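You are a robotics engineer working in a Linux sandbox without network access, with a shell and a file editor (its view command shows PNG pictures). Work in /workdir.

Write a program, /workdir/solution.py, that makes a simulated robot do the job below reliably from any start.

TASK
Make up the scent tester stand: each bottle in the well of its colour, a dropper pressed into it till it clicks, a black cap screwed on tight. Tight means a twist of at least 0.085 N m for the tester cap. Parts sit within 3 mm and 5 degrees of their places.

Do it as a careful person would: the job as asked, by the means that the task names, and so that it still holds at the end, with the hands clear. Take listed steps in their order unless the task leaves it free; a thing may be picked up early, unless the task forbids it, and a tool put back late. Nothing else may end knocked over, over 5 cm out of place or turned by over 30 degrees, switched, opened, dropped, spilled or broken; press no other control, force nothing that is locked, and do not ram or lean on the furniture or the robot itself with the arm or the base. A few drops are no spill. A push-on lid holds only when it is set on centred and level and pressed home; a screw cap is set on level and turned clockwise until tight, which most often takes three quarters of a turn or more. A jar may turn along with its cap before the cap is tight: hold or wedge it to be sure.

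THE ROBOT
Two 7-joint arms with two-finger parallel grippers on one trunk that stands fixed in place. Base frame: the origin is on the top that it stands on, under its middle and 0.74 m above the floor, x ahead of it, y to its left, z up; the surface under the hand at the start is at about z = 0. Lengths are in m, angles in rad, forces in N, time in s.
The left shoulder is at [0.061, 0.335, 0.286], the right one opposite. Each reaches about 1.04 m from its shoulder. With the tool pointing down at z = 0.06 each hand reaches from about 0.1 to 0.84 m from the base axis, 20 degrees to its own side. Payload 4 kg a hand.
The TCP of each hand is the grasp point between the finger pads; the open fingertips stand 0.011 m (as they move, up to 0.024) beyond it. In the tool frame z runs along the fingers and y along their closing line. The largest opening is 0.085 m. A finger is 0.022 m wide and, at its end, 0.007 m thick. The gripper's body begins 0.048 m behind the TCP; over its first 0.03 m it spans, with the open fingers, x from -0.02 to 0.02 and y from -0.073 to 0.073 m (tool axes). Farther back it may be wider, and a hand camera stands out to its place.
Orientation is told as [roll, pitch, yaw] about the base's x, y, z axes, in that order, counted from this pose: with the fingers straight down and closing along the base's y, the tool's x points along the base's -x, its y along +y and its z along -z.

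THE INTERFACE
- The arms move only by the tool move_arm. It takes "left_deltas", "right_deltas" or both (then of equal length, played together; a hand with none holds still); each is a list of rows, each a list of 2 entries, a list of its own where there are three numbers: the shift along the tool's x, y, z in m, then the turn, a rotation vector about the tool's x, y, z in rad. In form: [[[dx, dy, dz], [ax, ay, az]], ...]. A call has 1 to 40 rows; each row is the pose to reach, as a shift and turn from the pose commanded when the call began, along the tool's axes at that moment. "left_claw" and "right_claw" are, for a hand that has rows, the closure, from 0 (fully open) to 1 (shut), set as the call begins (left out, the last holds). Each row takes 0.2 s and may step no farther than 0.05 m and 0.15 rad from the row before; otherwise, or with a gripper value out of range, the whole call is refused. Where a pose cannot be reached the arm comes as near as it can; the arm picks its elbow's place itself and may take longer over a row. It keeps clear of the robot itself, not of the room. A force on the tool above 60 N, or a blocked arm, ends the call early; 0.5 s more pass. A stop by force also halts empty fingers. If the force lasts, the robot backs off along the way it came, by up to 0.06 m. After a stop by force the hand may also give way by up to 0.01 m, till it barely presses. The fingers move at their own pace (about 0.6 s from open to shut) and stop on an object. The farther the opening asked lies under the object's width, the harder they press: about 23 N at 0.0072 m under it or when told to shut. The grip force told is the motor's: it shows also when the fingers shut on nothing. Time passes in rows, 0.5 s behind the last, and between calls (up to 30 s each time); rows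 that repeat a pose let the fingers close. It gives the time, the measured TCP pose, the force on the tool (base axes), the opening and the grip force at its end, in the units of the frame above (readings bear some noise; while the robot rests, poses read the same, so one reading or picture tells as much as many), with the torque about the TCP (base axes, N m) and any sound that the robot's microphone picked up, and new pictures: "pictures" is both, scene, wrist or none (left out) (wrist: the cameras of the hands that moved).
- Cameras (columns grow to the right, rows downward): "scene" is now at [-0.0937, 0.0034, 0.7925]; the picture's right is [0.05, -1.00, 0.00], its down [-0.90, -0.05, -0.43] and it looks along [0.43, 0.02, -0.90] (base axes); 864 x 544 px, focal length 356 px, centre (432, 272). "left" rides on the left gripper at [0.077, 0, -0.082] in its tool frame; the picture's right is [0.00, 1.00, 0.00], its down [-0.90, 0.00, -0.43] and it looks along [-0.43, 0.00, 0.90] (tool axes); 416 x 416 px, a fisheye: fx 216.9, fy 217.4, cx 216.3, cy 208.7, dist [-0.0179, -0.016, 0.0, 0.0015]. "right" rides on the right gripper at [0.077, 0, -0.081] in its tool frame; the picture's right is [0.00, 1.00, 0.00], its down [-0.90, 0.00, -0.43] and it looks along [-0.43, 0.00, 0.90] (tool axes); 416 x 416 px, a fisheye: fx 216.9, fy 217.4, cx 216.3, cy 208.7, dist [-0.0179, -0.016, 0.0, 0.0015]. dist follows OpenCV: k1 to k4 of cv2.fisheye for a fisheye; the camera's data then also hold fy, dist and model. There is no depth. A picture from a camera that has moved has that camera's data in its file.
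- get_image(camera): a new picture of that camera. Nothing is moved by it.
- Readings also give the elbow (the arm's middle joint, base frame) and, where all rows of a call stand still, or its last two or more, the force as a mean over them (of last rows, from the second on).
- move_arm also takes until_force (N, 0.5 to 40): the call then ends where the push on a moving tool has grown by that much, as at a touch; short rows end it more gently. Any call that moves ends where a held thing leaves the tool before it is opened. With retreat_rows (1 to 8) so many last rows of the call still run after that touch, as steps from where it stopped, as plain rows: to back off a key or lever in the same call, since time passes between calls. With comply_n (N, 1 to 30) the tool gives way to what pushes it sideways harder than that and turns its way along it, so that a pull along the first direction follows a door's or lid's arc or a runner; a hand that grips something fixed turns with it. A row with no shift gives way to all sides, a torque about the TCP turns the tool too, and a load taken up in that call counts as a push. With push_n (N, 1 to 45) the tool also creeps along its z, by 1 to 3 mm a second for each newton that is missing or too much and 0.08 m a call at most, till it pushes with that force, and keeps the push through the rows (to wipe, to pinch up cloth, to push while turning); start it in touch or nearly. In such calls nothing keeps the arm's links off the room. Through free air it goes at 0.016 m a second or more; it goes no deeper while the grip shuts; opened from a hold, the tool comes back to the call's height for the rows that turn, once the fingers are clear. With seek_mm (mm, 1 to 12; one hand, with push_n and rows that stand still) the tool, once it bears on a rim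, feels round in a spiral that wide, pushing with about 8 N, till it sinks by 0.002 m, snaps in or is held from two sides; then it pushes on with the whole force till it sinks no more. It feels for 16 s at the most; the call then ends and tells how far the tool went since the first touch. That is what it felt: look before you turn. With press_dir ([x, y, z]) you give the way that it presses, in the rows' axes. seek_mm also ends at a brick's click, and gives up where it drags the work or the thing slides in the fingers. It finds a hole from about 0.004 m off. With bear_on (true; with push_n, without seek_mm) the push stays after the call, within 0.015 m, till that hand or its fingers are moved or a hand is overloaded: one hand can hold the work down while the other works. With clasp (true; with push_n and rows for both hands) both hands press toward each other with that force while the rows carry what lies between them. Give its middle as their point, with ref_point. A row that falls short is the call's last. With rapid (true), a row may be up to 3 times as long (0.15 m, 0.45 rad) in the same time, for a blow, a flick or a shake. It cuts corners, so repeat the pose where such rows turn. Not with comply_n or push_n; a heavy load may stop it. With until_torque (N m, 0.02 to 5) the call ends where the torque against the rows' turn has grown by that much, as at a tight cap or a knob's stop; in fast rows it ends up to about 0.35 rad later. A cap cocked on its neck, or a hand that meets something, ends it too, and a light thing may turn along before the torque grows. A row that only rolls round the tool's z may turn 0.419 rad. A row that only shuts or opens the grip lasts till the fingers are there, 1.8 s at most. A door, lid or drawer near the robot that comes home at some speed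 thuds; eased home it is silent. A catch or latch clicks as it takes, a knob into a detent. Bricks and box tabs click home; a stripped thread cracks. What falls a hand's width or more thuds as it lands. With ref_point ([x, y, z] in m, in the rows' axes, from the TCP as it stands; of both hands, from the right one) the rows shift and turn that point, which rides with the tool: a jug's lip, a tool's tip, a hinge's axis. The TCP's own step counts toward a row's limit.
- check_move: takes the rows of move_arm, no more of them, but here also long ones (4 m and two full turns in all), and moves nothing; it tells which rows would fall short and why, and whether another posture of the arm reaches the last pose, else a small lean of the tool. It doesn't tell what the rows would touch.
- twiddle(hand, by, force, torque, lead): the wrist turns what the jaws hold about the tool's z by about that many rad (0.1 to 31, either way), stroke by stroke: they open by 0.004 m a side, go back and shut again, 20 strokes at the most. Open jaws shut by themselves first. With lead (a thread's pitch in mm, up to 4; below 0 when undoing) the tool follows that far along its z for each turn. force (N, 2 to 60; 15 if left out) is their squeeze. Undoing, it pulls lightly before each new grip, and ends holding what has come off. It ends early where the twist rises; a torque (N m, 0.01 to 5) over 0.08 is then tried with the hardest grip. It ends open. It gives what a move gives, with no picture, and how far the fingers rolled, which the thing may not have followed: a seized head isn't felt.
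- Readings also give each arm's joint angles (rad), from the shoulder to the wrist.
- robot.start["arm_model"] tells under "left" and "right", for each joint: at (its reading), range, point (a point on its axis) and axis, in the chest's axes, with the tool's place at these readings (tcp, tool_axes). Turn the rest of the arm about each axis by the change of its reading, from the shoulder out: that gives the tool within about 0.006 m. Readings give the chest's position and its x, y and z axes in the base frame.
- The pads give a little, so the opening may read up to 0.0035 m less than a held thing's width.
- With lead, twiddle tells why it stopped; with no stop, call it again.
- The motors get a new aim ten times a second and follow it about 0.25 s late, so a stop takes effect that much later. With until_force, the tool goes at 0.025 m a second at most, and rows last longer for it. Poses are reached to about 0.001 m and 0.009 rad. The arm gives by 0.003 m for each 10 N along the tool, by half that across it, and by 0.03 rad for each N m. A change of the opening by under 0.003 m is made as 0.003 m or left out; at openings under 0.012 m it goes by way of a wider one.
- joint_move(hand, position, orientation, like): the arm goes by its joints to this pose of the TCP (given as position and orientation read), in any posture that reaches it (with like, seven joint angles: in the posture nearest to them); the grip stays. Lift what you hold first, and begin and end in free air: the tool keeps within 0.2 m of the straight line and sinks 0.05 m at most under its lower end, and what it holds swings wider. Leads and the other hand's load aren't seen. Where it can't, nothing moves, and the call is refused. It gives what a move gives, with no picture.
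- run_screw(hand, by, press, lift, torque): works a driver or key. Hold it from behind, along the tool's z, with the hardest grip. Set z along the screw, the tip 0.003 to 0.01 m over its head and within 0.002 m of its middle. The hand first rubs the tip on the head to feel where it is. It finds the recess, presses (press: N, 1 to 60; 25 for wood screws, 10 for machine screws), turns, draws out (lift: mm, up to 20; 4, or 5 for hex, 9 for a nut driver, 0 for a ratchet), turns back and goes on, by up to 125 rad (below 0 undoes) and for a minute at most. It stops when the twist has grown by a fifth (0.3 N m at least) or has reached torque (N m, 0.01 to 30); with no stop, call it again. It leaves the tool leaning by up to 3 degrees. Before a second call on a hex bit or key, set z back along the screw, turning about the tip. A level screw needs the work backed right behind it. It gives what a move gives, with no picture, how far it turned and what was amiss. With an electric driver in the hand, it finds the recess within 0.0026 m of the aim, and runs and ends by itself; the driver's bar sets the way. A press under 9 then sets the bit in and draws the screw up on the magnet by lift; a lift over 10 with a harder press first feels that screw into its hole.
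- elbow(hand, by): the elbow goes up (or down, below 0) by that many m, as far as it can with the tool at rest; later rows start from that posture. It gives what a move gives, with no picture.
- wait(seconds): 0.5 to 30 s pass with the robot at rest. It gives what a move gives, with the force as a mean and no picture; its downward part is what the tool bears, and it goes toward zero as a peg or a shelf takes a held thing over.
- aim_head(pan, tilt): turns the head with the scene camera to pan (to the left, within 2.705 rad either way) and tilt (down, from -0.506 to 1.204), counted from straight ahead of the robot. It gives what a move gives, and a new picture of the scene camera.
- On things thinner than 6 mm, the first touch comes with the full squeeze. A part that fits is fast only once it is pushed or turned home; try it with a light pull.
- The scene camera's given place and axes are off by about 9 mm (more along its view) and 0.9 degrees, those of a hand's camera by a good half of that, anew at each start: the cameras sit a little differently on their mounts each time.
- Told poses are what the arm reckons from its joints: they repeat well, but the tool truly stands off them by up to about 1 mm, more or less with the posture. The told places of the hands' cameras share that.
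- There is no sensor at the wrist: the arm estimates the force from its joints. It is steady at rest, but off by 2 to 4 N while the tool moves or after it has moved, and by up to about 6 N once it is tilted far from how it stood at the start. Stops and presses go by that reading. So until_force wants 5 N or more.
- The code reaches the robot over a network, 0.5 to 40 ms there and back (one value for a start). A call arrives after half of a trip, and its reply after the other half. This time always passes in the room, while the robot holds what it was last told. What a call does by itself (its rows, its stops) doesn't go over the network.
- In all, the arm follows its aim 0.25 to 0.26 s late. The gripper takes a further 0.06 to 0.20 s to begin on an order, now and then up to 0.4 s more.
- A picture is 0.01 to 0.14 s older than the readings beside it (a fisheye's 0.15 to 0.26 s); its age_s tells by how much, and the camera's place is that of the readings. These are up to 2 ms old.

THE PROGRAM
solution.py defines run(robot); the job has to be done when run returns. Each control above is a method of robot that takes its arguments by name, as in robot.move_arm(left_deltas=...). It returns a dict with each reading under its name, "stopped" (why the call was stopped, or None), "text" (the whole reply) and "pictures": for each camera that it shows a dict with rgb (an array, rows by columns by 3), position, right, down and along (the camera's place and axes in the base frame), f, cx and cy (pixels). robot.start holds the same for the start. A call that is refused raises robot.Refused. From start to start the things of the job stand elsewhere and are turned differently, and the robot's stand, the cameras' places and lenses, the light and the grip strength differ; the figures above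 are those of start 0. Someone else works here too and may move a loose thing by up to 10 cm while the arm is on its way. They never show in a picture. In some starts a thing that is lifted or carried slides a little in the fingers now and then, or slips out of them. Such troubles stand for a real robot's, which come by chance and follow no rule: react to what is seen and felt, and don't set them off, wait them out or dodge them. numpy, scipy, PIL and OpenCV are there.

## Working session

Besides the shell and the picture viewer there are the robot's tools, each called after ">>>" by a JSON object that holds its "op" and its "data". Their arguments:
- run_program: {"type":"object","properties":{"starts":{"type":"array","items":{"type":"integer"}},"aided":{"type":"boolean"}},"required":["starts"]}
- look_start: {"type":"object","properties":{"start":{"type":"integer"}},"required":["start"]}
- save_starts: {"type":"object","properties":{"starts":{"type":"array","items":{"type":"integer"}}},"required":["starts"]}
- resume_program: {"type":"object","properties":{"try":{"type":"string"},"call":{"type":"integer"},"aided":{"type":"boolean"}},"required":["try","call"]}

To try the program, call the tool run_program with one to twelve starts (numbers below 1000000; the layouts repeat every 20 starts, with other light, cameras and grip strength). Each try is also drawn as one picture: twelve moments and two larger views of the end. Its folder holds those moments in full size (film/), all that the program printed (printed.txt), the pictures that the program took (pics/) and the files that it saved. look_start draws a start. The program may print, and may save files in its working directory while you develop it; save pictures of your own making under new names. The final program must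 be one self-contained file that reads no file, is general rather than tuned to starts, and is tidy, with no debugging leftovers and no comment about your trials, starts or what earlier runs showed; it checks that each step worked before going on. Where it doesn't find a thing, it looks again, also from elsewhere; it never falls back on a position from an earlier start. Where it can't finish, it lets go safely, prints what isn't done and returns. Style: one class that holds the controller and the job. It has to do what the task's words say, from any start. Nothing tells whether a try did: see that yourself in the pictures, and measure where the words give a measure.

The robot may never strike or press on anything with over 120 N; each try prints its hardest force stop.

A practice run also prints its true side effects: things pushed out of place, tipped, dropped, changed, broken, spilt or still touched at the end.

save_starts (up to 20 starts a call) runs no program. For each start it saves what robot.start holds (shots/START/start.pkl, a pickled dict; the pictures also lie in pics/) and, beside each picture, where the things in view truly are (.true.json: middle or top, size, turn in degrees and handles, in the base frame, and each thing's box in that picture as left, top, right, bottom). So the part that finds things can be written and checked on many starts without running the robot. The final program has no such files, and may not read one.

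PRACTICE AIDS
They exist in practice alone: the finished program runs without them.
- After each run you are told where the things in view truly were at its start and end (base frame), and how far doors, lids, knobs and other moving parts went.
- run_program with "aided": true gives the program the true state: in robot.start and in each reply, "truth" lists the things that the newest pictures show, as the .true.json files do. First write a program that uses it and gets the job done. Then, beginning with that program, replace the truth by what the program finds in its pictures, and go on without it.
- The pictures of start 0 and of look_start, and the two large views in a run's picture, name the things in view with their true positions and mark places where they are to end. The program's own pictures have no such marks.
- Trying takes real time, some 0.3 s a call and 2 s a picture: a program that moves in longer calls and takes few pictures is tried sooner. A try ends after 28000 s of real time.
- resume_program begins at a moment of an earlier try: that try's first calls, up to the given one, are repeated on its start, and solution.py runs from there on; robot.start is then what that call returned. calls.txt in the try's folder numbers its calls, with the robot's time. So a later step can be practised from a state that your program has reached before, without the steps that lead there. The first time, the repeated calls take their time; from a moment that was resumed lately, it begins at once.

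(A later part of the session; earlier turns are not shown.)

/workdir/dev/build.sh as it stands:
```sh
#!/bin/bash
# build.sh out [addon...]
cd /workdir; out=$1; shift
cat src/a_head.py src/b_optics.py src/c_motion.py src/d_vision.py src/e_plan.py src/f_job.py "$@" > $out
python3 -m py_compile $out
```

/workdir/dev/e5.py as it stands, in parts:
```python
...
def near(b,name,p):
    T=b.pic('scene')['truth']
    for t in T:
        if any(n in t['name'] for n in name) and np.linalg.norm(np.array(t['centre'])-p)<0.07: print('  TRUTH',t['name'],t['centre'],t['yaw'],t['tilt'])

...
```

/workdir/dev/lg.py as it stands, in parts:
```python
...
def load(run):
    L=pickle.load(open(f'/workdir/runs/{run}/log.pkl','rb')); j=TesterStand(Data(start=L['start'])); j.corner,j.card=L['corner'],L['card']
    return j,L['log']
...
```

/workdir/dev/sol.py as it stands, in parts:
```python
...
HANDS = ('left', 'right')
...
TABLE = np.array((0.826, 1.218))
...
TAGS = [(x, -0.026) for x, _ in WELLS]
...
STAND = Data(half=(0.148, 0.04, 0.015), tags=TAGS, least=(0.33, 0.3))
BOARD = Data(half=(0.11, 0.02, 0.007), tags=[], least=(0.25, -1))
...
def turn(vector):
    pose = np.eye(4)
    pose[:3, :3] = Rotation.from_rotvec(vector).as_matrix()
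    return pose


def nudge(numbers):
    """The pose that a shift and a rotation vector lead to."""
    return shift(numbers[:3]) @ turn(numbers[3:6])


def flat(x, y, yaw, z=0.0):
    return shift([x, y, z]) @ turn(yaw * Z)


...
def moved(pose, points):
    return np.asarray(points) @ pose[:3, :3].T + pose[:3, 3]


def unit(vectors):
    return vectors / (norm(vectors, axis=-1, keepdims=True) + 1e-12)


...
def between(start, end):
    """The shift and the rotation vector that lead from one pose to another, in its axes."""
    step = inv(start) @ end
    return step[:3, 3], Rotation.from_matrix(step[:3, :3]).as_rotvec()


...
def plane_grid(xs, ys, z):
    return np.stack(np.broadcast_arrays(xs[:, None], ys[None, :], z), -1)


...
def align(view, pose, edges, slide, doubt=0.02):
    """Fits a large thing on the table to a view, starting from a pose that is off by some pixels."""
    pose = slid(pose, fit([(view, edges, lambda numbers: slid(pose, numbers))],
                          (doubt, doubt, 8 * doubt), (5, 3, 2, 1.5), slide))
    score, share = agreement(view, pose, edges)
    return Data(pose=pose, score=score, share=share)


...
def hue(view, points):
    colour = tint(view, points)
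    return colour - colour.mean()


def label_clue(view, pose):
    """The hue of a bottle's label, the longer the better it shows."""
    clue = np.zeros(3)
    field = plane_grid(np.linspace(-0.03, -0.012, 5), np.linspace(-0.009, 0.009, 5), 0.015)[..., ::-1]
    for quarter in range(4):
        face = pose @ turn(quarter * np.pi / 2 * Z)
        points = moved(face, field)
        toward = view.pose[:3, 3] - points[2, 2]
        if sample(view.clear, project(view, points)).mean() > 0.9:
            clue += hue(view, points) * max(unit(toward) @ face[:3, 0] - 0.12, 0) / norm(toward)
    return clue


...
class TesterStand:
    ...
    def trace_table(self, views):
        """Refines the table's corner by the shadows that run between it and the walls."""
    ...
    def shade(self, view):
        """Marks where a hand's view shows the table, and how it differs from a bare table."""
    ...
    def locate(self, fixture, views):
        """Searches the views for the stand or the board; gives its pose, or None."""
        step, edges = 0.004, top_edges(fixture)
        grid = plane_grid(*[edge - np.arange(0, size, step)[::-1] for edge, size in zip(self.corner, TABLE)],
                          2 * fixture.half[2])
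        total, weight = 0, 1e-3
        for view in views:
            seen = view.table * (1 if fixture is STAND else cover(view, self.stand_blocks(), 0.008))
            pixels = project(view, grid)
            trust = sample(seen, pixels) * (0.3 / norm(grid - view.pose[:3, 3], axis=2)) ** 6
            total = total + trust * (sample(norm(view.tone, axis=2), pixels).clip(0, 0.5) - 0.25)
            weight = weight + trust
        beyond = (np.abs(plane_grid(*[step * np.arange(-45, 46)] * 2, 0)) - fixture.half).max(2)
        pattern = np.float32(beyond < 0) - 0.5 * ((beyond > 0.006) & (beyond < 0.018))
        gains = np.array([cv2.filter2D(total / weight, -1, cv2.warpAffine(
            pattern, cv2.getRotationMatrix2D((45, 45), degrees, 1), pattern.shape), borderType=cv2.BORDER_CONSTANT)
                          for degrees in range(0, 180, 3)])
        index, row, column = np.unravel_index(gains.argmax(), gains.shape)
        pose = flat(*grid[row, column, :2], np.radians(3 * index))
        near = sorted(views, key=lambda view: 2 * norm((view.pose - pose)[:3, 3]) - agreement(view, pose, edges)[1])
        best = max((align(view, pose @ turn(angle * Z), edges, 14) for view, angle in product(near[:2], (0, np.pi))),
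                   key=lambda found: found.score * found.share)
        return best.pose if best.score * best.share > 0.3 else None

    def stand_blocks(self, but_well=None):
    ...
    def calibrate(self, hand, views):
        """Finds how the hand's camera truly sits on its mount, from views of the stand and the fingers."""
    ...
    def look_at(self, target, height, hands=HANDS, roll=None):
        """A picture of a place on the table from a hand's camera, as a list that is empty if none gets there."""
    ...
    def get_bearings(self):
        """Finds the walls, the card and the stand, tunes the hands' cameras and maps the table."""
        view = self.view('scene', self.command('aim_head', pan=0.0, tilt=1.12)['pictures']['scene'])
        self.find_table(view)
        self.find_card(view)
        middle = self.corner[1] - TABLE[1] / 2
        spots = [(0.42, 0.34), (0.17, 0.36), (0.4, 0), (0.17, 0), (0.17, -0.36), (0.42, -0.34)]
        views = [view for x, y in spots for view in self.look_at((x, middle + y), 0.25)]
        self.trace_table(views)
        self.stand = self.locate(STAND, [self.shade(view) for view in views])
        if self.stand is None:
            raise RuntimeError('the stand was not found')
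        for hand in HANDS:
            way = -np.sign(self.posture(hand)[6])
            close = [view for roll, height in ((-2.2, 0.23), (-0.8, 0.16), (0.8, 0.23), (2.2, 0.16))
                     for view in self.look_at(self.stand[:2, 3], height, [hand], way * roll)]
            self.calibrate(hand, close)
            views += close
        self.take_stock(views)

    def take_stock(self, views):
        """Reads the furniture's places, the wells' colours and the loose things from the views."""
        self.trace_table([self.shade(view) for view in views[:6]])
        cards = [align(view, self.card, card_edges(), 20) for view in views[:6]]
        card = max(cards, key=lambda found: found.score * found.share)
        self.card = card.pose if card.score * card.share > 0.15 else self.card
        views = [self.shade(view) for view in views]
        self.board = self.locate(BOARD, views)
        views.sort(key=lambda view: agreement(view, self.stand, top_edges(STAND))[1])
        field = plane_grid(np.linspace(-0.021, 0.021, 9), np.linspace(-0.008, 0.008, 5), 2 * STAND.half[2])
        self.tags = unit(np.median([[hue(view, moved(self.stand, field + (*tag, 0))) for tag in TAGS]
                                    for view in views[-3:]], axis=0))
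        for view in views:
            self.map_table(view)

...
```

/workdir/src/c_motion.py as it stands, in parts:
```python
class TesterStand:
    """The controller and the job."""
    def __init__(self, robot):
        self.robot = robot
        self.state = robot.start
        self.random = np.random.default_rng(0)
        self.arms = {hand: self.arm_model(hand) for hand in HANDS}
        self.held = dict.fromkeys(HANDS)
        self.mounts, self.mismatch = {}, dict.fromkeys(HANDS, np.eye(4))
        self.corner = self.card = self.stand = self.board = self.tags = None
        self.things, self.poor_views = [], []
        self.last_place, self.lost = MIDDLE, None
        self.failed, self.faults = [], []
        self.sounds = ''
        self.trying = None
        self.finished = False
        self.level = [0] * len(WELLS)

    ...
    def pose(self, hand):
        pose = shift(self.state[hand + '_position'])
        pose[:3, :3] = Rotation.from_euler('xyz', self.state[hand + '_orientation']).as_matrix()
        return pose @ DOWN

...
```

View /workdir/pics/m.png

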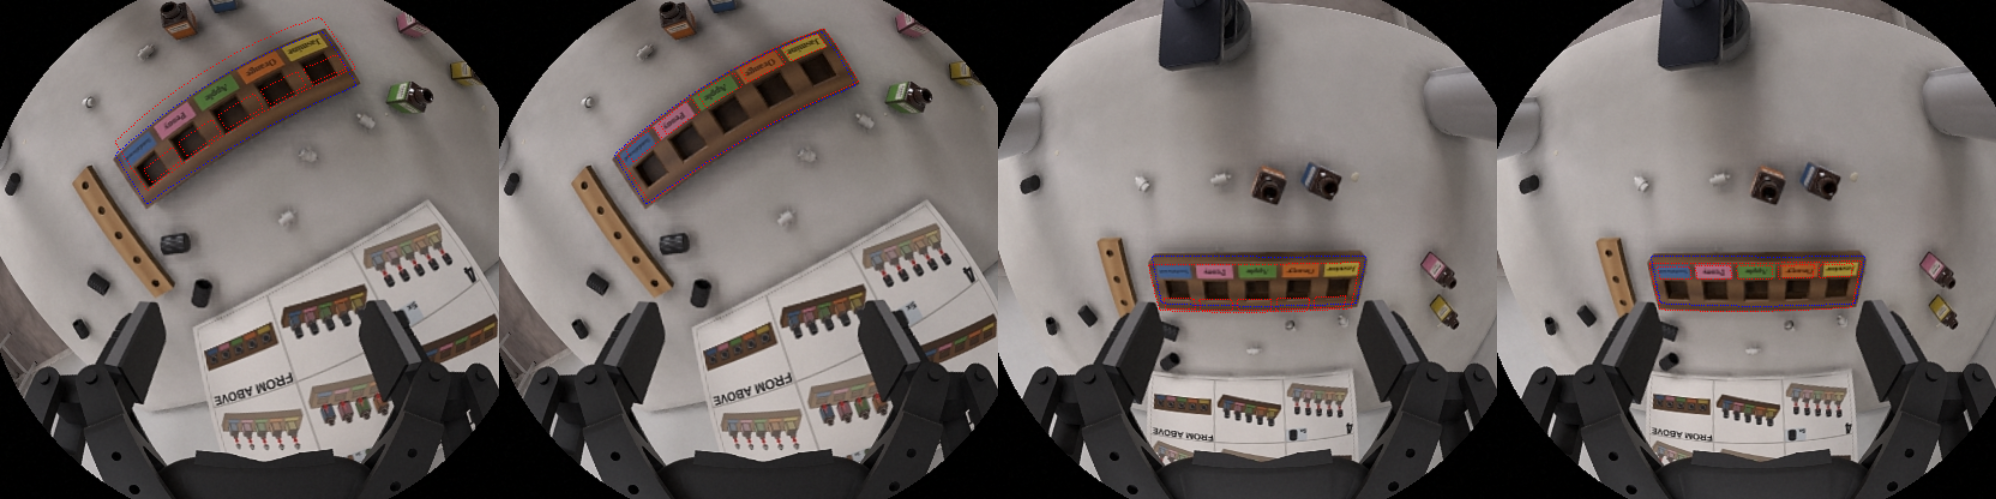

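```bash
cd /workdir; cp -r src src_bak6; python3 - <<'E'
def sub(f,a,b):
    s=open('src/'+f).read(); assert s.count(a)==1,(f,a,s.count(a)); open('src/'+f,'w').write(s.replace(a,b))
sub('b_optics.py','''def label_clue(view, pose):''','''def tag_hues(view, pose):
    """The hues of the wells' labels on a stand at this pose."""
    field = plane_grid(np.linspace(-0.021, 0.021, 9), np.linspace(-0.008, 0.008, 5), 2 * STAND.half[2])
    return np.array([hue(view, moved(pose, field + (*tag, 0))) for tag in TAGS])


def label_clue(view, pose):''')
f='d_vision.py'
sub(f,'''        field = plane_grid(np.linspace(-0.021, 0.021, 9), np.linspace(-0.008, 0.008, 5), 2 * STAND.half[2])
        self.tags = unit(np.median([[hue(view, moved(self.stand, field + (*tag, 0))) for tag in TAGS]
                                    for view in views[-3:]], axis=0))
''','''        self.tags = unit(np.median([tag_hues(view, self.stand) for view in views[-3:]], axis=0))
''')
sub(f,'''        best = max((align(view, pose @ turn(angle * Z), edges, 14) for view, angle in product(near[:2], (0, np.pi))),
                   key=lambda found: found.score * found.share)
        return best.pose if best.score * best.share > 0.3 else None
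''','''        best = Data(pose=None, score=0.3, share=1)
        for view, angle in product(near[:2], (0, np.pi)):
            found = align(view, pose @ turn(angle * Z), edges, 14)
            if found.score * found.share > best.score * best.share and (fixture is BOARD or self.labelled(view, found)):
                best = found
        return best.pose

    def labelled(self, view, found):
        """Tells whether a stand that was found shows labels of several colours; once they are known, in their order."""
        hues = tag_hues(view, found.pose)
        hues -= hues.mean(0)
        return (hues * (unit(hues) if self.tags is None else self.tags)).sum() > 1.5
''')
sub(f,'''        middle = self.corner[1] - TABLE[1] / 2
        spots = [(0.42, 0.34), (0.17, 0.36), (0.4, 0), (0.17, 0), (0.17, -0.36), (0.42, -0.34)]
        views = [view for x, y in spots for view in self.look_at((x, middle + y), 0.25)]
''','''        middle = (0, self.corner[1] - TABLE[1] / 2) + self.aside
        self.mounts, self.aside = {}, self.random.uniform(-0.05, 0.05, 2)
        spots = [(0.42, 0.34), (0.17, 0.36), (0.4, 0), (0.17, 0), (0.17, -0.36), (0.42, -0.34)]
        views = [view for spot in spots for view in self.look_at(middle + spot, 0.25)]
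''')
sub('c_motion.py',"        self.things, self.poor_views = [], []\n","        self.things, self.poor_views, self.aside = [], [], np.zeros(2)\n")
E
dev/build.sh dev/sol.py; cd dev; cat > t_mc.py <<'E'
# Monte Carlo of locate + calibrate with extra mount errors
from lg import *
import sol
runs=[r.split('/')[-2] for r in sorted(glob.glob('/workdir/runs/0[1-9]*_start*/trace.txt')) if r.split('/')[-2]>='012' and r.split('/')[-2][:3]!='013']
rng=np.random.default_rng(int(sys.argv[1])+10*int(sys.argv[3]))
for run in runs[int(sys.argv[1])::2]:
    j,L=load(run); corner=np.array(j.corner); n=next(i for i,e in enumerate(L) if e['tag']!='look_at'); L=L[:n+1]
    true=L[n]['mounts']; T=L[n]['stand']
    st=[t for e in L for t in e['truth'] or [] if 'stand' in t['name']][0]; T=flat(*st['centre'][:2],np.radians(st['yaw']))
    for rep in range(2):
        j.mounts={h:true[h]@nudge(rng.normal(size=6)*([.0038]*3+[.0075]*3)) for h in HANDS}; j.tags=None; j.corner=corner.copy(); j.card=L[0]['card']
        off={h:np.round(norm(between(true[h],j.mounts[h])[0])*1000) for h in HANDS}
        vs=[j.shade(view(j,e)) for e in L[:n]]; j.trace_table(vs[:6]); vals=[]
        def lab(view,found):
            h=tag_hues(view,found.pose); h-=h.mean(0); vals.append((int(found.pose[:3,0]@T[:3,0]>0),round(float(norm(h,axis=1).sum()),1),round(float(found.score*found.share),2))); return TesterStand.labelled(j,view,found)
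        j.labelled=lab
        j.stand=j.locate(STAND,[j.shade(v) for v in vs[:6]])
        if j.stand is None: print(run,'NOT FOUND',vals,flush=True); continue
        first=np.round(between(T,j.stand)[0][:2]*1000)
        try:
            for h in HANDS: j.calibrate(h,[v for v in vs[6:] if v.camera==h])
            res=[(round(norm(a)*1000,1),round(np.degrees(norm(b)),2)) for a,b in (between(true[h],j.mounts[h]) for h in HANDS)]
        except RuntimeError as e: res=str(e)
        print(run,list(off.values()),first,'yaw %.1f'%np.degrees(between(T,j.stand)[1][2]),vals,res,flush=True)
E
export OMP_NUM_THREADS=1; (timeout 570 python3 t_mc.py 0 2 0 > /tmp/s0.txt 2>&1 & timeout 570 python3 t_mc.py 1 2 0 > /tmp/s1.txt 2>&1; wait); sort /tmp/s0.txt /tmp/s1.txt | sed 's/np.float64//g; s/_start/_/' | cut -c1-170
```

```text
012_2 [(10.0), (4.0)] [-0. -1.] yaw -0.2 [(1, 2.1, 0.64), (1, 2.0, 0.65)] [((0.0), (0.01)), ((0.0), (0.01))]
012_2 [(3.0), (7.0)] [ 4. -4.] yaw -0.2 [(1, 2.1, 0.63)] [((0.0), (0.02)), ((0.0), (0.01))]
012_3 [(3.0), (3.0)] [1. 1.] yaw -0.0 [(1, 2.1, 0.7)] [((0.0), (0.02)), ((0.0), (0.0))]
012_3 [(4.0), (3.0)] [-2. -1.] yaw -0.0 [(1, 2.1, 0.75)] [((0.0), (0.02)), ((0.0), (0.0))]
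012_4 [(4.0), (4.0)] [ 1. -4.] yaw -0.1 [(0, 0.1, 0.4), (1, 2.3, 0.68)] [((0.0), (0.0)), ((0.0), (0.01))]
012_4 [(4.0), (6.0)] [-7. 10.] yaw -0.1 [(0, 0.1, 0.4), (1, 2.3, 0.63)] [((0.0), (0.01)), ((0.0), (0.0))]
012_5 [(13.0), (9.0)] [-0. 14.] yaw 0.1 [(0, 0.1, 0.41), (1, 2.0, 0.89)] [((0.0), (0.01)), ((0.0), (0.01))]
012_5 [(7.0), (4.0)] [-4.  2.] yaw 0.1 [(0, 0.1, 0.43), (1, 2.0, 0.94)] [((0.0), (0.01)), ((0.0), (0.02))]
012_6 [(8.0), (8.0)] [ 2. -4.] yaw 0.1 [(0, 0.1, 0.31), (1, 2.1, 0.53), (1, 1.9, 0.63)] [((0.0), (0.0)), ((0.0), (0.01))]
012_6 [(9.0), (5.0)] [-10.   4.] yaw 0.1 [(0, 0.2, 0.46), (1, 2.2, 0.82)] [((0.0), (0.01)), ((0.0), (0.02))]
012_7 [(4.0), (6.0)] [-1. -2.] yaw -0.3 [(0, 0.2, 0.36), (1, 2.2, 0.65)] [((0.0), (0.0)), ((0.0), (0.01))]
012_7 [(4.0), (7.0)] [-3.  1.] yaw -0.3 [(0, 0.1, 0.37), (1, 2.2, 0.59)] [((0.0), (0.0)), ((0.0), (0.01))]
012_8 [(6.0), (6.0)] [-0.  6.] yaw 0.0 [(0, 0.1, 0.45), (1, 2.0, 0.77)] [((0.1), (0.04)), ((0.0), (0.01))]
012_8 [(8.0), (8.0)] [ 2. -5.] yaw 0.0 [(0, 0.1, 0.4), (1, 1.9, 0.64)] [((0.1), (0.04)), ((0.0), (0.0))]
012_9 [(4.0), (3.0)] [2. 6.] yaw 0.1 [(0, 0.1, 0.46), (1, 2.3, 0.68)] [((0.1), (0.03)), ((0.0), (0.01))]
012_9 [(5.0), (3.0)] [-2. -2.] yaw 0.1 [(0, 0.2, 0.46), (1, 2.3, 0.67)] [((0.0), (0.0)), ((0.0), (0.01))]
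014_0 [(6.0), (5.0)] [-2.  2.] yaw -0.1 [(1, 2.2, 0.74)] [((0.0), (0.01)), ((0.1), (0.04))]
014_0 [(9.0), (7.0)] [-1. -6.] yaw -0.1 [(1, 2.2, 0.61), (1, 2.0, 0.69)] [((0.0), (0.01)), ((0.1), (0.03))]
014_1 [(5.0), (5.0)] [3. 1.] yaw 0.5 [(1, 2.2, 0.63), (1, 2.2, 0.68)] [((0.0), (0.02)), ((0.1), (0.03))]
014_1 [(7.0), (3.0)] [-7. -2.] yaw 0.5 [(0, 0.1, 0.34), (1, 2.2, 0.72)] [((0.0), (0.0)), ((0.0), (0.01))]
014_10 [(4.0), (6.0)] [5. 3.] yaw -0.1 [(1, 2.1, 0.81)] [((0.0), (0.01)), ((0.1), (0.03))]
014_10 [(5.0), (10.0)] [0. 7.] yaw -0.1 [(1, 2.1, 0.73)] [((0.0), (0.03)), ((0.0), (0.01))]
014_11 [(12.0), (6.0)] [1. 5.] yaw -0.2 [(1, 2.2, 0.69), (1, 1.8, 0.69)] [((0.1), (0.04)), ((0.0), (0.01))]
014_11 [(2.0), (6.0)] [ 8. -1.] yaw -0.2 [(0, 0.0, 0.33), (1, 2.2, 0.86)] [((0.0), (0.0)), ((0.0), (0.01))]
014_12 [(5.0), (7.0)] [ 4. -2.] yaw 0.2 [(1, 2.3, 0.66)] [((0.0), (0.01)), ((0.0), (0.01))]
014_12 [(7.0), (3.0)] [ 1. -1.] yaw 0.2 [(0, 0.1, 0.44), (1, 2.3, 0.77)] [((0.0), (0.02)), ((0.0), (0.0))]
014_13 [(3.0), (6.0)] [-4. -2.] yaw 0.0 [(1, 2.2, 0.88)] [((0.0), (0.02)), ((0.0), (0.0))]
014_13 [(9.0), (4.0)] [-1.  0.] yaw 0.0 [(1, 2.1, 0.62)] [((0.0), (0.0)), ((0.0), (0.02))]
014_14 [(5.0), (6.0)] [-7. -6.] yaw 0.6 [(1, 2.2, 0.81)] [((0.0), (0.01)), ((0.0), (0.0))]
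014_14 [(8.0), (6.0)] [-3.  6.] yaw 0.6 [(1, 2.2, 0.66)] [((0.0), (0.02)), ((0.0), (0.01))]
014_15 [(2.0), (7.0)] [-4. -7.] yaw 0.3 [(1, 2.2, 0.65)] [((0.0), (0.0)), ((0.0), (0.02))]
014_15 [(4.0), (7.0)] [-7. -1.] yaw 0.3 [(1, 2.2, 0.6)] [((0.0), (0.0)), ((0.0), (0.01))]
014_16 [(4.0), (4.0)] [-2.  6.] yaw -0.6 [(0, 0.1, 0.65), (1, 1.8, 1.03)] [((0.0), (0.01)), ((0.0), (0.01))]
014_16 [(4.0), (9.0)] [ 5. -1.] yaw -0.6 [(1, 2.0, 0.38), (0, 0.1, 0.67), (1, 1.8, 1.04)] [((0.1), (0.04)), ((0.0), (0.01))]
014_17 [(11.0), (8.0)] [-3. -3.] yaw 0.4 [(1, 2.1, 0.64)] [((0.0), (0.0)), ((0.0), (0.0))]
014_17 [(5.0), (3.0)] [-1. -0.] yaw 0.4 [(0, 0.2, 0.35), (1, 2.1, 0.91)] [((0.0), (0.01)), ((0.0), (0.01))]
014_18 [(4.0), (4.0)] [ 9. -8.] yaw -0.3 [(0, 0.2, 0.34), (1, 2.3, 0.86)] [((0.0), (0.02)), ((0.0), (0.0))]
014_18 [(5.0), (9.0)] [-1. -1.] yaw -0.3 [(0, 0.2, 0.37), (1, 2.2, 0.87)] [((0.0), (0.01)), ((0.0), (0.0))]
014_19 [(2.0), (3.0)] [1. 3.] yaw -0.1 [(1, 2.2, 0.96)] [((0.0), (0.02)), ((0.0), (0.02))]
014_19 [(5.0), (6.0)] [-2.  6.] yaw -0.1 [(0, 0.1, 0.38), (1, 2.2, 0.93)] [((0.1), (0.04)), ((0.0), (0.0))]
015_102 [(6.0), (10.0)] [ -1. -10.] yaw -0.2 [(1, 2.1, 0.64)] [((0.0), (0.01)), ((0.0), (0.0))]
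015_102 [(6.0), (10.0)] [-6. -6.] yaw -0.2 [(1, 2.1, 0.54)] [((0.0), (0.01)), ((0.0), (0.01))]
015_103 [(1.0), (6.0)] [2. 3.] yaw -0.2 [(1, 2.1, 0.85)] [((0.0), (0.0)), ((0.0), (0.0))]
015_103 [(4.0), (4.0)] [-1. -1.] yaw -0.2 [(1, 2.0, 0.67), (1, 2.1, 0.79)] [((0.0), (0.02)), ((0.0), (0.01))]
015_104 [(4.0), (12.0)] [ 0. 11.] yaw -0.3 [(0, 0.1, 0.35), (1, 2.1, 0.63), (1, 2.3, 0.72)] [((0.0), (0.0)), ((0.0), (0.0))]
015_104 [(6.0), (11.0)] [ 8. -3.] yaw -0.3 [(0, 0.1, 0.31), (1, 2.1, 0.64)] [((0.0), (0.01)), ((0.0), (0.0))]
015_105 [(5.0), (10.0)] [-7. -7.] yaw -0.0 [(1, 2.0, 0.57), (1, 2.0, 0.68)] [((0.1), (0.05)), ((0.0), (0.0))]
015_105 [(8.0), (4.0)] [-1. -3.] yaw -0.0 [(0, 0.1, 0.3), (1, 2.0, 0.81)] [((0.1), (0.04)), ((0.0), (0.01))]
015_106 [(6.0), (2.0)] [-10.   9.] yaw -0.3 [(0, 0.1, 0.45), (1, 2.3, 0.82)] [((0.0), (0.01)), ((0.1), (0.03))]
015_106 [(6.0), (4.0)] [-1.  5.] yaw -0.4 [(0, 0.1, 0.41), (1, 2.3, 0.71)] [((0.0), (0.02)), ((0.0), (0.01))]
015_107 [(3.0), (6.0)] [-7.  1.] yaw 0.1 [(0, 0.1, 0.45), (1, 2.2, 0.86)] [((0.0), (0.01)), ((0.0), (0.0))]
015_107 [(6.0), (3.0)] [-5.  1.] yaw 0.1 [(0, 0.1, 0.49), (1, 2.2, 0.86)] [((0.0), (0.01)), ((0.0), (0.02))]
015_108 [(4.0), (6.0)] [-0. -4.] yaw 0.5 [(1, 2.1, 0.63), (1, 1.9, 0.71)] [((0.1), (0.04)), ((0.0), (0.01))]
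015_108 [(7.0), (5.0)] [ 5. -5.] yaw 0.5 [(1, 2.1, 0.55), (1, 1.9, 0.68)] [((0.1), (0.05)), ((0.0), (0.0))]
015_109 [(4.0), (8.0)] [7. 3.] yaw -0.1 [(0, 0.2, 0.52), (1, 2.4, 0.87)] [((0.0), (0.03)), ((0.0), (0.01))]
015_109 [(5.0), (5.0)] [ 7. -1.] yaw -0.1 [(0, 0.2, 0.52), (1, 2.4, 0.87)] [((0.0), (0.01)), ((0.0), (0.01))]
016_200 [(6.0), (6.0)] [ 6. -2.] yaw -0.1 [(1, 2.2, 0.92)] [((0.0), (0.0)), ((0.0), (0.01))]
016_200 [(9.0), (6.0)] [7. 4.] yaw -0.1 [(1, 2.2, 0.96)] [((0.0), (0.0)), ((0.0), (0.01))]
016_201 [(11.0), (5.0)] [5. 4.] yaw 0.3 [(1, 2.2, 0.72)] [((0.0), (0.0)), ((0.1), (0.03))]
016_201 [(4.0), (5.0)] [-4. -2.] yaw 0.3 [(0, 0.2, 0.43), (1, 2.3, 0.62), (1, 2.2, 0.73)] [((0.0), (0.02)), ((0.0), (0.02))]
016_203 [(10.0), (4.0)] [-2.  5.] yaw -0.0 [(1, 2.1, 0.83)] [((0.1), (0.03)), ((0.0), (0.0))]
016_203 [(7.0), (6.0)] [-0. -4.] yaw -0.0 [(1, 2.1, 0.69)] [((0.0), (0.02)), ((0.0), (0.01))]
016_206 [(5.0), (6.0)] [-1.  6.] yaw -0.2 [(0, 0.3, 0.44), (1, 2.2, 0.74), (1, 2.0, 0.82)] [((0.0), (0.03)), ((0.1), (0.03))]
016_206 [(8.0), (3.0)] [ 1. 14.] yaw -0.3 [(0, 0.3, 0.37), (1, 2.2, 0.6), (1, 1.9, 0.67)] [((0.0), (0.02)), ((0.0), (0.01))]
016_207 [(5.0), (4.0)] [-4. -2.] yaw 0.1 [(0, 0.2, 0.46), (1, 2.2, 0.88)] [((0.0), (0.0)), ((0.0), (0.01))]
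016_207 [(7.0), (11.0)] [ 8. -5.] yaw 0.0 [(0, 0.1, 0.4), (1, 2.2, 0.61), (1, 1.9, 0.76)] [((0.0), (0.01)), ((0.0), (0.01))]
016_208 [(3.0), (10.0)] [3. 2.] yaw -0.4 [(0, 0.1, 0.46), (1, 1.9, 0.74)] [((0.0), (0.0)), ((0.0), (0.01))]
016_208 [(4.0), (4.0)] [ 3. -1.] yaw -0.4 [(0, 0.1, 0.42), (1, 2.0, 1.0)] [((0.0), (0.01)), ((0.0), (0.01))]
016_210 [(2.0), (3.0)] [-1. -7.] yaw -0.2 [(1, 2.1, 0.67)] [((0.1), (0.07)), ((0.0), (0.0))]
016_210 [(9.0), (6.0)] [ 7. -0.] yaw -0.1 [(1, 2.1, 0.67)] [((0.1), (0.05)), ((0.1), (0.03))]
016_212 [(1.0), (5.0)] [-6. -0.] yaw 0.0 [(0, 0.1, 0.44), (1, 2.3, 0.85)] [((0.0), (0.01)), ((0.0), (0.0))]
016_212 [(10.0), (7.0)] [6. 6.] yaw 0.0 [(0, 0.1, 0.45), (1, 2.3, 0.86)] [((0.0), (0.01)), ((0.0), (0.0))]
016_214 [(4.0), (4.0)] [ 0. -1.] yaw 0.5 [(1, 2.1, 0.77)] [((0.0), (0.02)), ((0.0), (0.02))]
016_214 [(7.0), (4.0)] [-7.  0.] yaw 0.5 [(1, 2.1, 0.72)] [((0.0), (0.02)), ((0.1), (0.03))]
016_215 [(4.0), (4.0)] [ 1. -2.] yaw 0.5 [(1, 2.2, 0.64)] [((0.0), (0.01)), ((0.0), (0.02))]
016_215 [(7.0), (6.0)] [2. 0.] yaw 0.5 [(1, 2.2, 0.57)] [((0.0), (0.01)), ((0.0), (0.02))]
016_217 [(10.0), (6.0)] [9. 8.] yaw 0.6 [(1, 2.1, 0.54), (1, 2.1, 0.63)] [((0.0), (0.02)), ((0.1), (0.03))]
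016_217 [(6.0), (7.0)] [5. 4.] yaw 0.6 [(1, 2.1, 0.7), (1, 2.1, 0.71)] [((0.0), (0.02)), ((0.0), (0.01))]
016_219 [(2.0), (3.0)] [2. 1.] yaw -0.1 [(1, 2.0, 0.89)] [((0.0), (0.02)), ((0.0), (0.01))]
016_219 [(7.0), (7.0)] [7. 4.] yaw -0.1 [(1, 2.0, 0.86)] [((0.0), (0.01)), ((0.0), (0.01))]
017_302 [(5.0), (7.0)] [4. 1.] yaw -0.6 [(1, 2.1, 0.84)] [((0.0), (0.02)), ((0.0), (0.01))]
017_302 [(7.0), (6.0)] [4. 2.] yaw -0.7 [(1, 2.0, 0.84)] [((0.0), (0.01)), ((0.0), (0.02))]
017_304 [(4.0), (5.0)] [-1. -7.] yaw -0.5 [(0, 0.1, 0.49), (1, 2.4, 0.84)] [((0.1), (0.03)), ((0.0), (0.0))]
017_304 [(4.0), (6.0)] [2. 7.] yaw -0.5 [(0, 0.1, 0.52), (1, 2.3, 0.9)] [((0.0), (0.01)), ((0.0), (0.01))]
017_305 [(12.0), (4.0)] [1. 2.] yaw 0.1 [(1, 2.0, 0.67), (1, 2.1, 0.77)] [((0.1), (0.03)), ((0.0), (0.0))]
017_305 [(5.0), (2.0)] [ 2. -1.] yaw 0.1 [(0, 0.1, 0.33), (1, 2.0, 0.82)] [((0.1), (0.03)), ((0.0), (0.01))]
017_309 [(4.0), (12.0)] [-6. -4.] yaw -0.1 [(0, 0.1, 0.37), (1, 2.3, 0.6)] [((0.0), (0.0)), ((0.0), (0.0))]
017_309 [(7.0), (8.0)] [2. 4.] yaw -0.1 [(0, 0.2, 0.42), (1, 2.3, 0.62)] [((0.0), (0.0)), ((0.0), (0.0))]
017_311 [(5.0), (3.0)] [-0. -2.] yaw -0.2 [(1, 2.3, 0.72), (1, 2.2, 0.8)] [((0.1), (0.07)), ((0.0), (0.02))]
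017_311 [(6.0), (7.0)] [ 3. -1.] yaw -0.2 [(1, 2.3, 0.62), (1, 2.2, 0.72)] [((0.0), (0.02)), ((0.0), (0.02))]
017_313 [(11.0), (5.0)] [-7.  6.] yaw -0.2 [(1, 2.1, 0.68)] [((0.1), (0.05)), ((0.1), (0.06))]
017_313 [(5.0), (5.0)] [-7.  1.] yaw -0.2 [(1, 2.1, 0.64), (1, 2.1, 0.7)] [((0.1), (0.06)), ((0.1), (0.05))]
017_316 [(5.0), (5.0)] [-1. -9.] yaw -0.3 [(1, 1.9, 0.47)] [((0.1), (0.03)), ((0.0), (0.0))]
017_316 [(6.0), (5.0)] [-5. -1.] yaw -0.3 [(1, 1.8, 0.58)] [((0.0), (0.0)), ((0.0), (0.0))]
017_318 [(2.0), (8.0)] [ 7. -0.] yaw -0.5 [(0, 0.1, 0.38), (1, 2.2, 0.78)] [((0.1), (0.05)), ((0.0), (0.01))]
017_318 [(7.0), (3.0)] [ 7. -2.] yaw -0.5 [(0, 0.1, 0.33), (1, 2.2, 0.67)] [((0.1), (0.03)), ((0.0), (0.0))]
```

```bash
cd /workdir; wc -l src/*.py; diff -r src_bak6 src
```

```text
  219 src/a_head.py
  416 src/b_optics.py
  275 src/c_motion.py
  373 src/d_vision.py
  193 src/e_plan.py
  306 src/f_job.py
 1782 total
diff -r src_bak6/b_optics.py src/b_optics.py
370a371,376
> def tag_hues(view, pose):
>     """The hues of the wells' labels on a stand at this pose."""
>     field = plane_grid(np.linspace(-0.021, 0.021, 9), np.linspace(-0.008, 0.008, 5), 2 * STAND.half[2])
>     return np.array([hue(view, moved(pose, field + (*tag, 0))) for tag in TAGS])
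> 
> 
diff -r src_bak6/c_motion.py src/c_motion.py
14c14
<         self.things, self.poor_views = [], []
---
>         self.things, self.poor_views, self.aside = [], [], np.zeros(2)
diff -r src_bak6/d_vision.py src/d_vision.py
125,127c125,136
<         best = max((align(view, pose @ turn(angle * Z), edges, 14) for view, angle in product(near[:2], (0, np.pi))),
<                    key=lambda found: found.score * found.share)
<         return best.pose if best.score * best.share > 0.3 else None
---
>         best = Data(pose=None, score=0.3, share=1)
>         for view, angle in product(near[:2], (0, np.pi)):
>             found = align(view, pose @ turn(angle * Z), edges, 14)
>             if found.score * found.share > best.score * best.share and (fixture is BOARD or self.labelled(view, found)):
>                 best = found
>         return best.pose
> 
>     def labelled(self, view, found):
>         """Tells whether a stand that was found shows labels of several colours; once they are known, in their order."""
>         hues = tag_hues(view, found.pose)
>         hues -= hues.mean(0)
>         return (hues * (unit(hues) if self.tags is None else self.tags)).sum() > 1.5
179c188,189
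<         middle = self.corner[1] - TABLE[1] / 2
---
>         middle = (0, self.corner[1] - TABLE[1] / 2) + self.aside
>         self.mounts, self.aside = {}, self.random.uniform(-0.05, 0.05, 2)
181c191
<         views = [view for x, y in spots for view in self.look_at((x, middle + y), 0.25)]
---
>         views = [view for spot in spots for view in self.look_at(middle + spot, 0.25)]
203,205c213
<         field = plane_grid(np.linspace(-0.021, 0.021, 9), np.linspace(-0.008, 0.008, 5), 2 * STAND.half[2])
<         self.tags = unit(np.median([[hue(view, moved(self.stand, field + (*tag, 0))) for tag in TAGS]
<                                     for view in views[-3:]], axis=0))
---
>         self.tags = unit(np.median([tag_hues(view, self.stand) for view in views[-3:]], axis=0))
```

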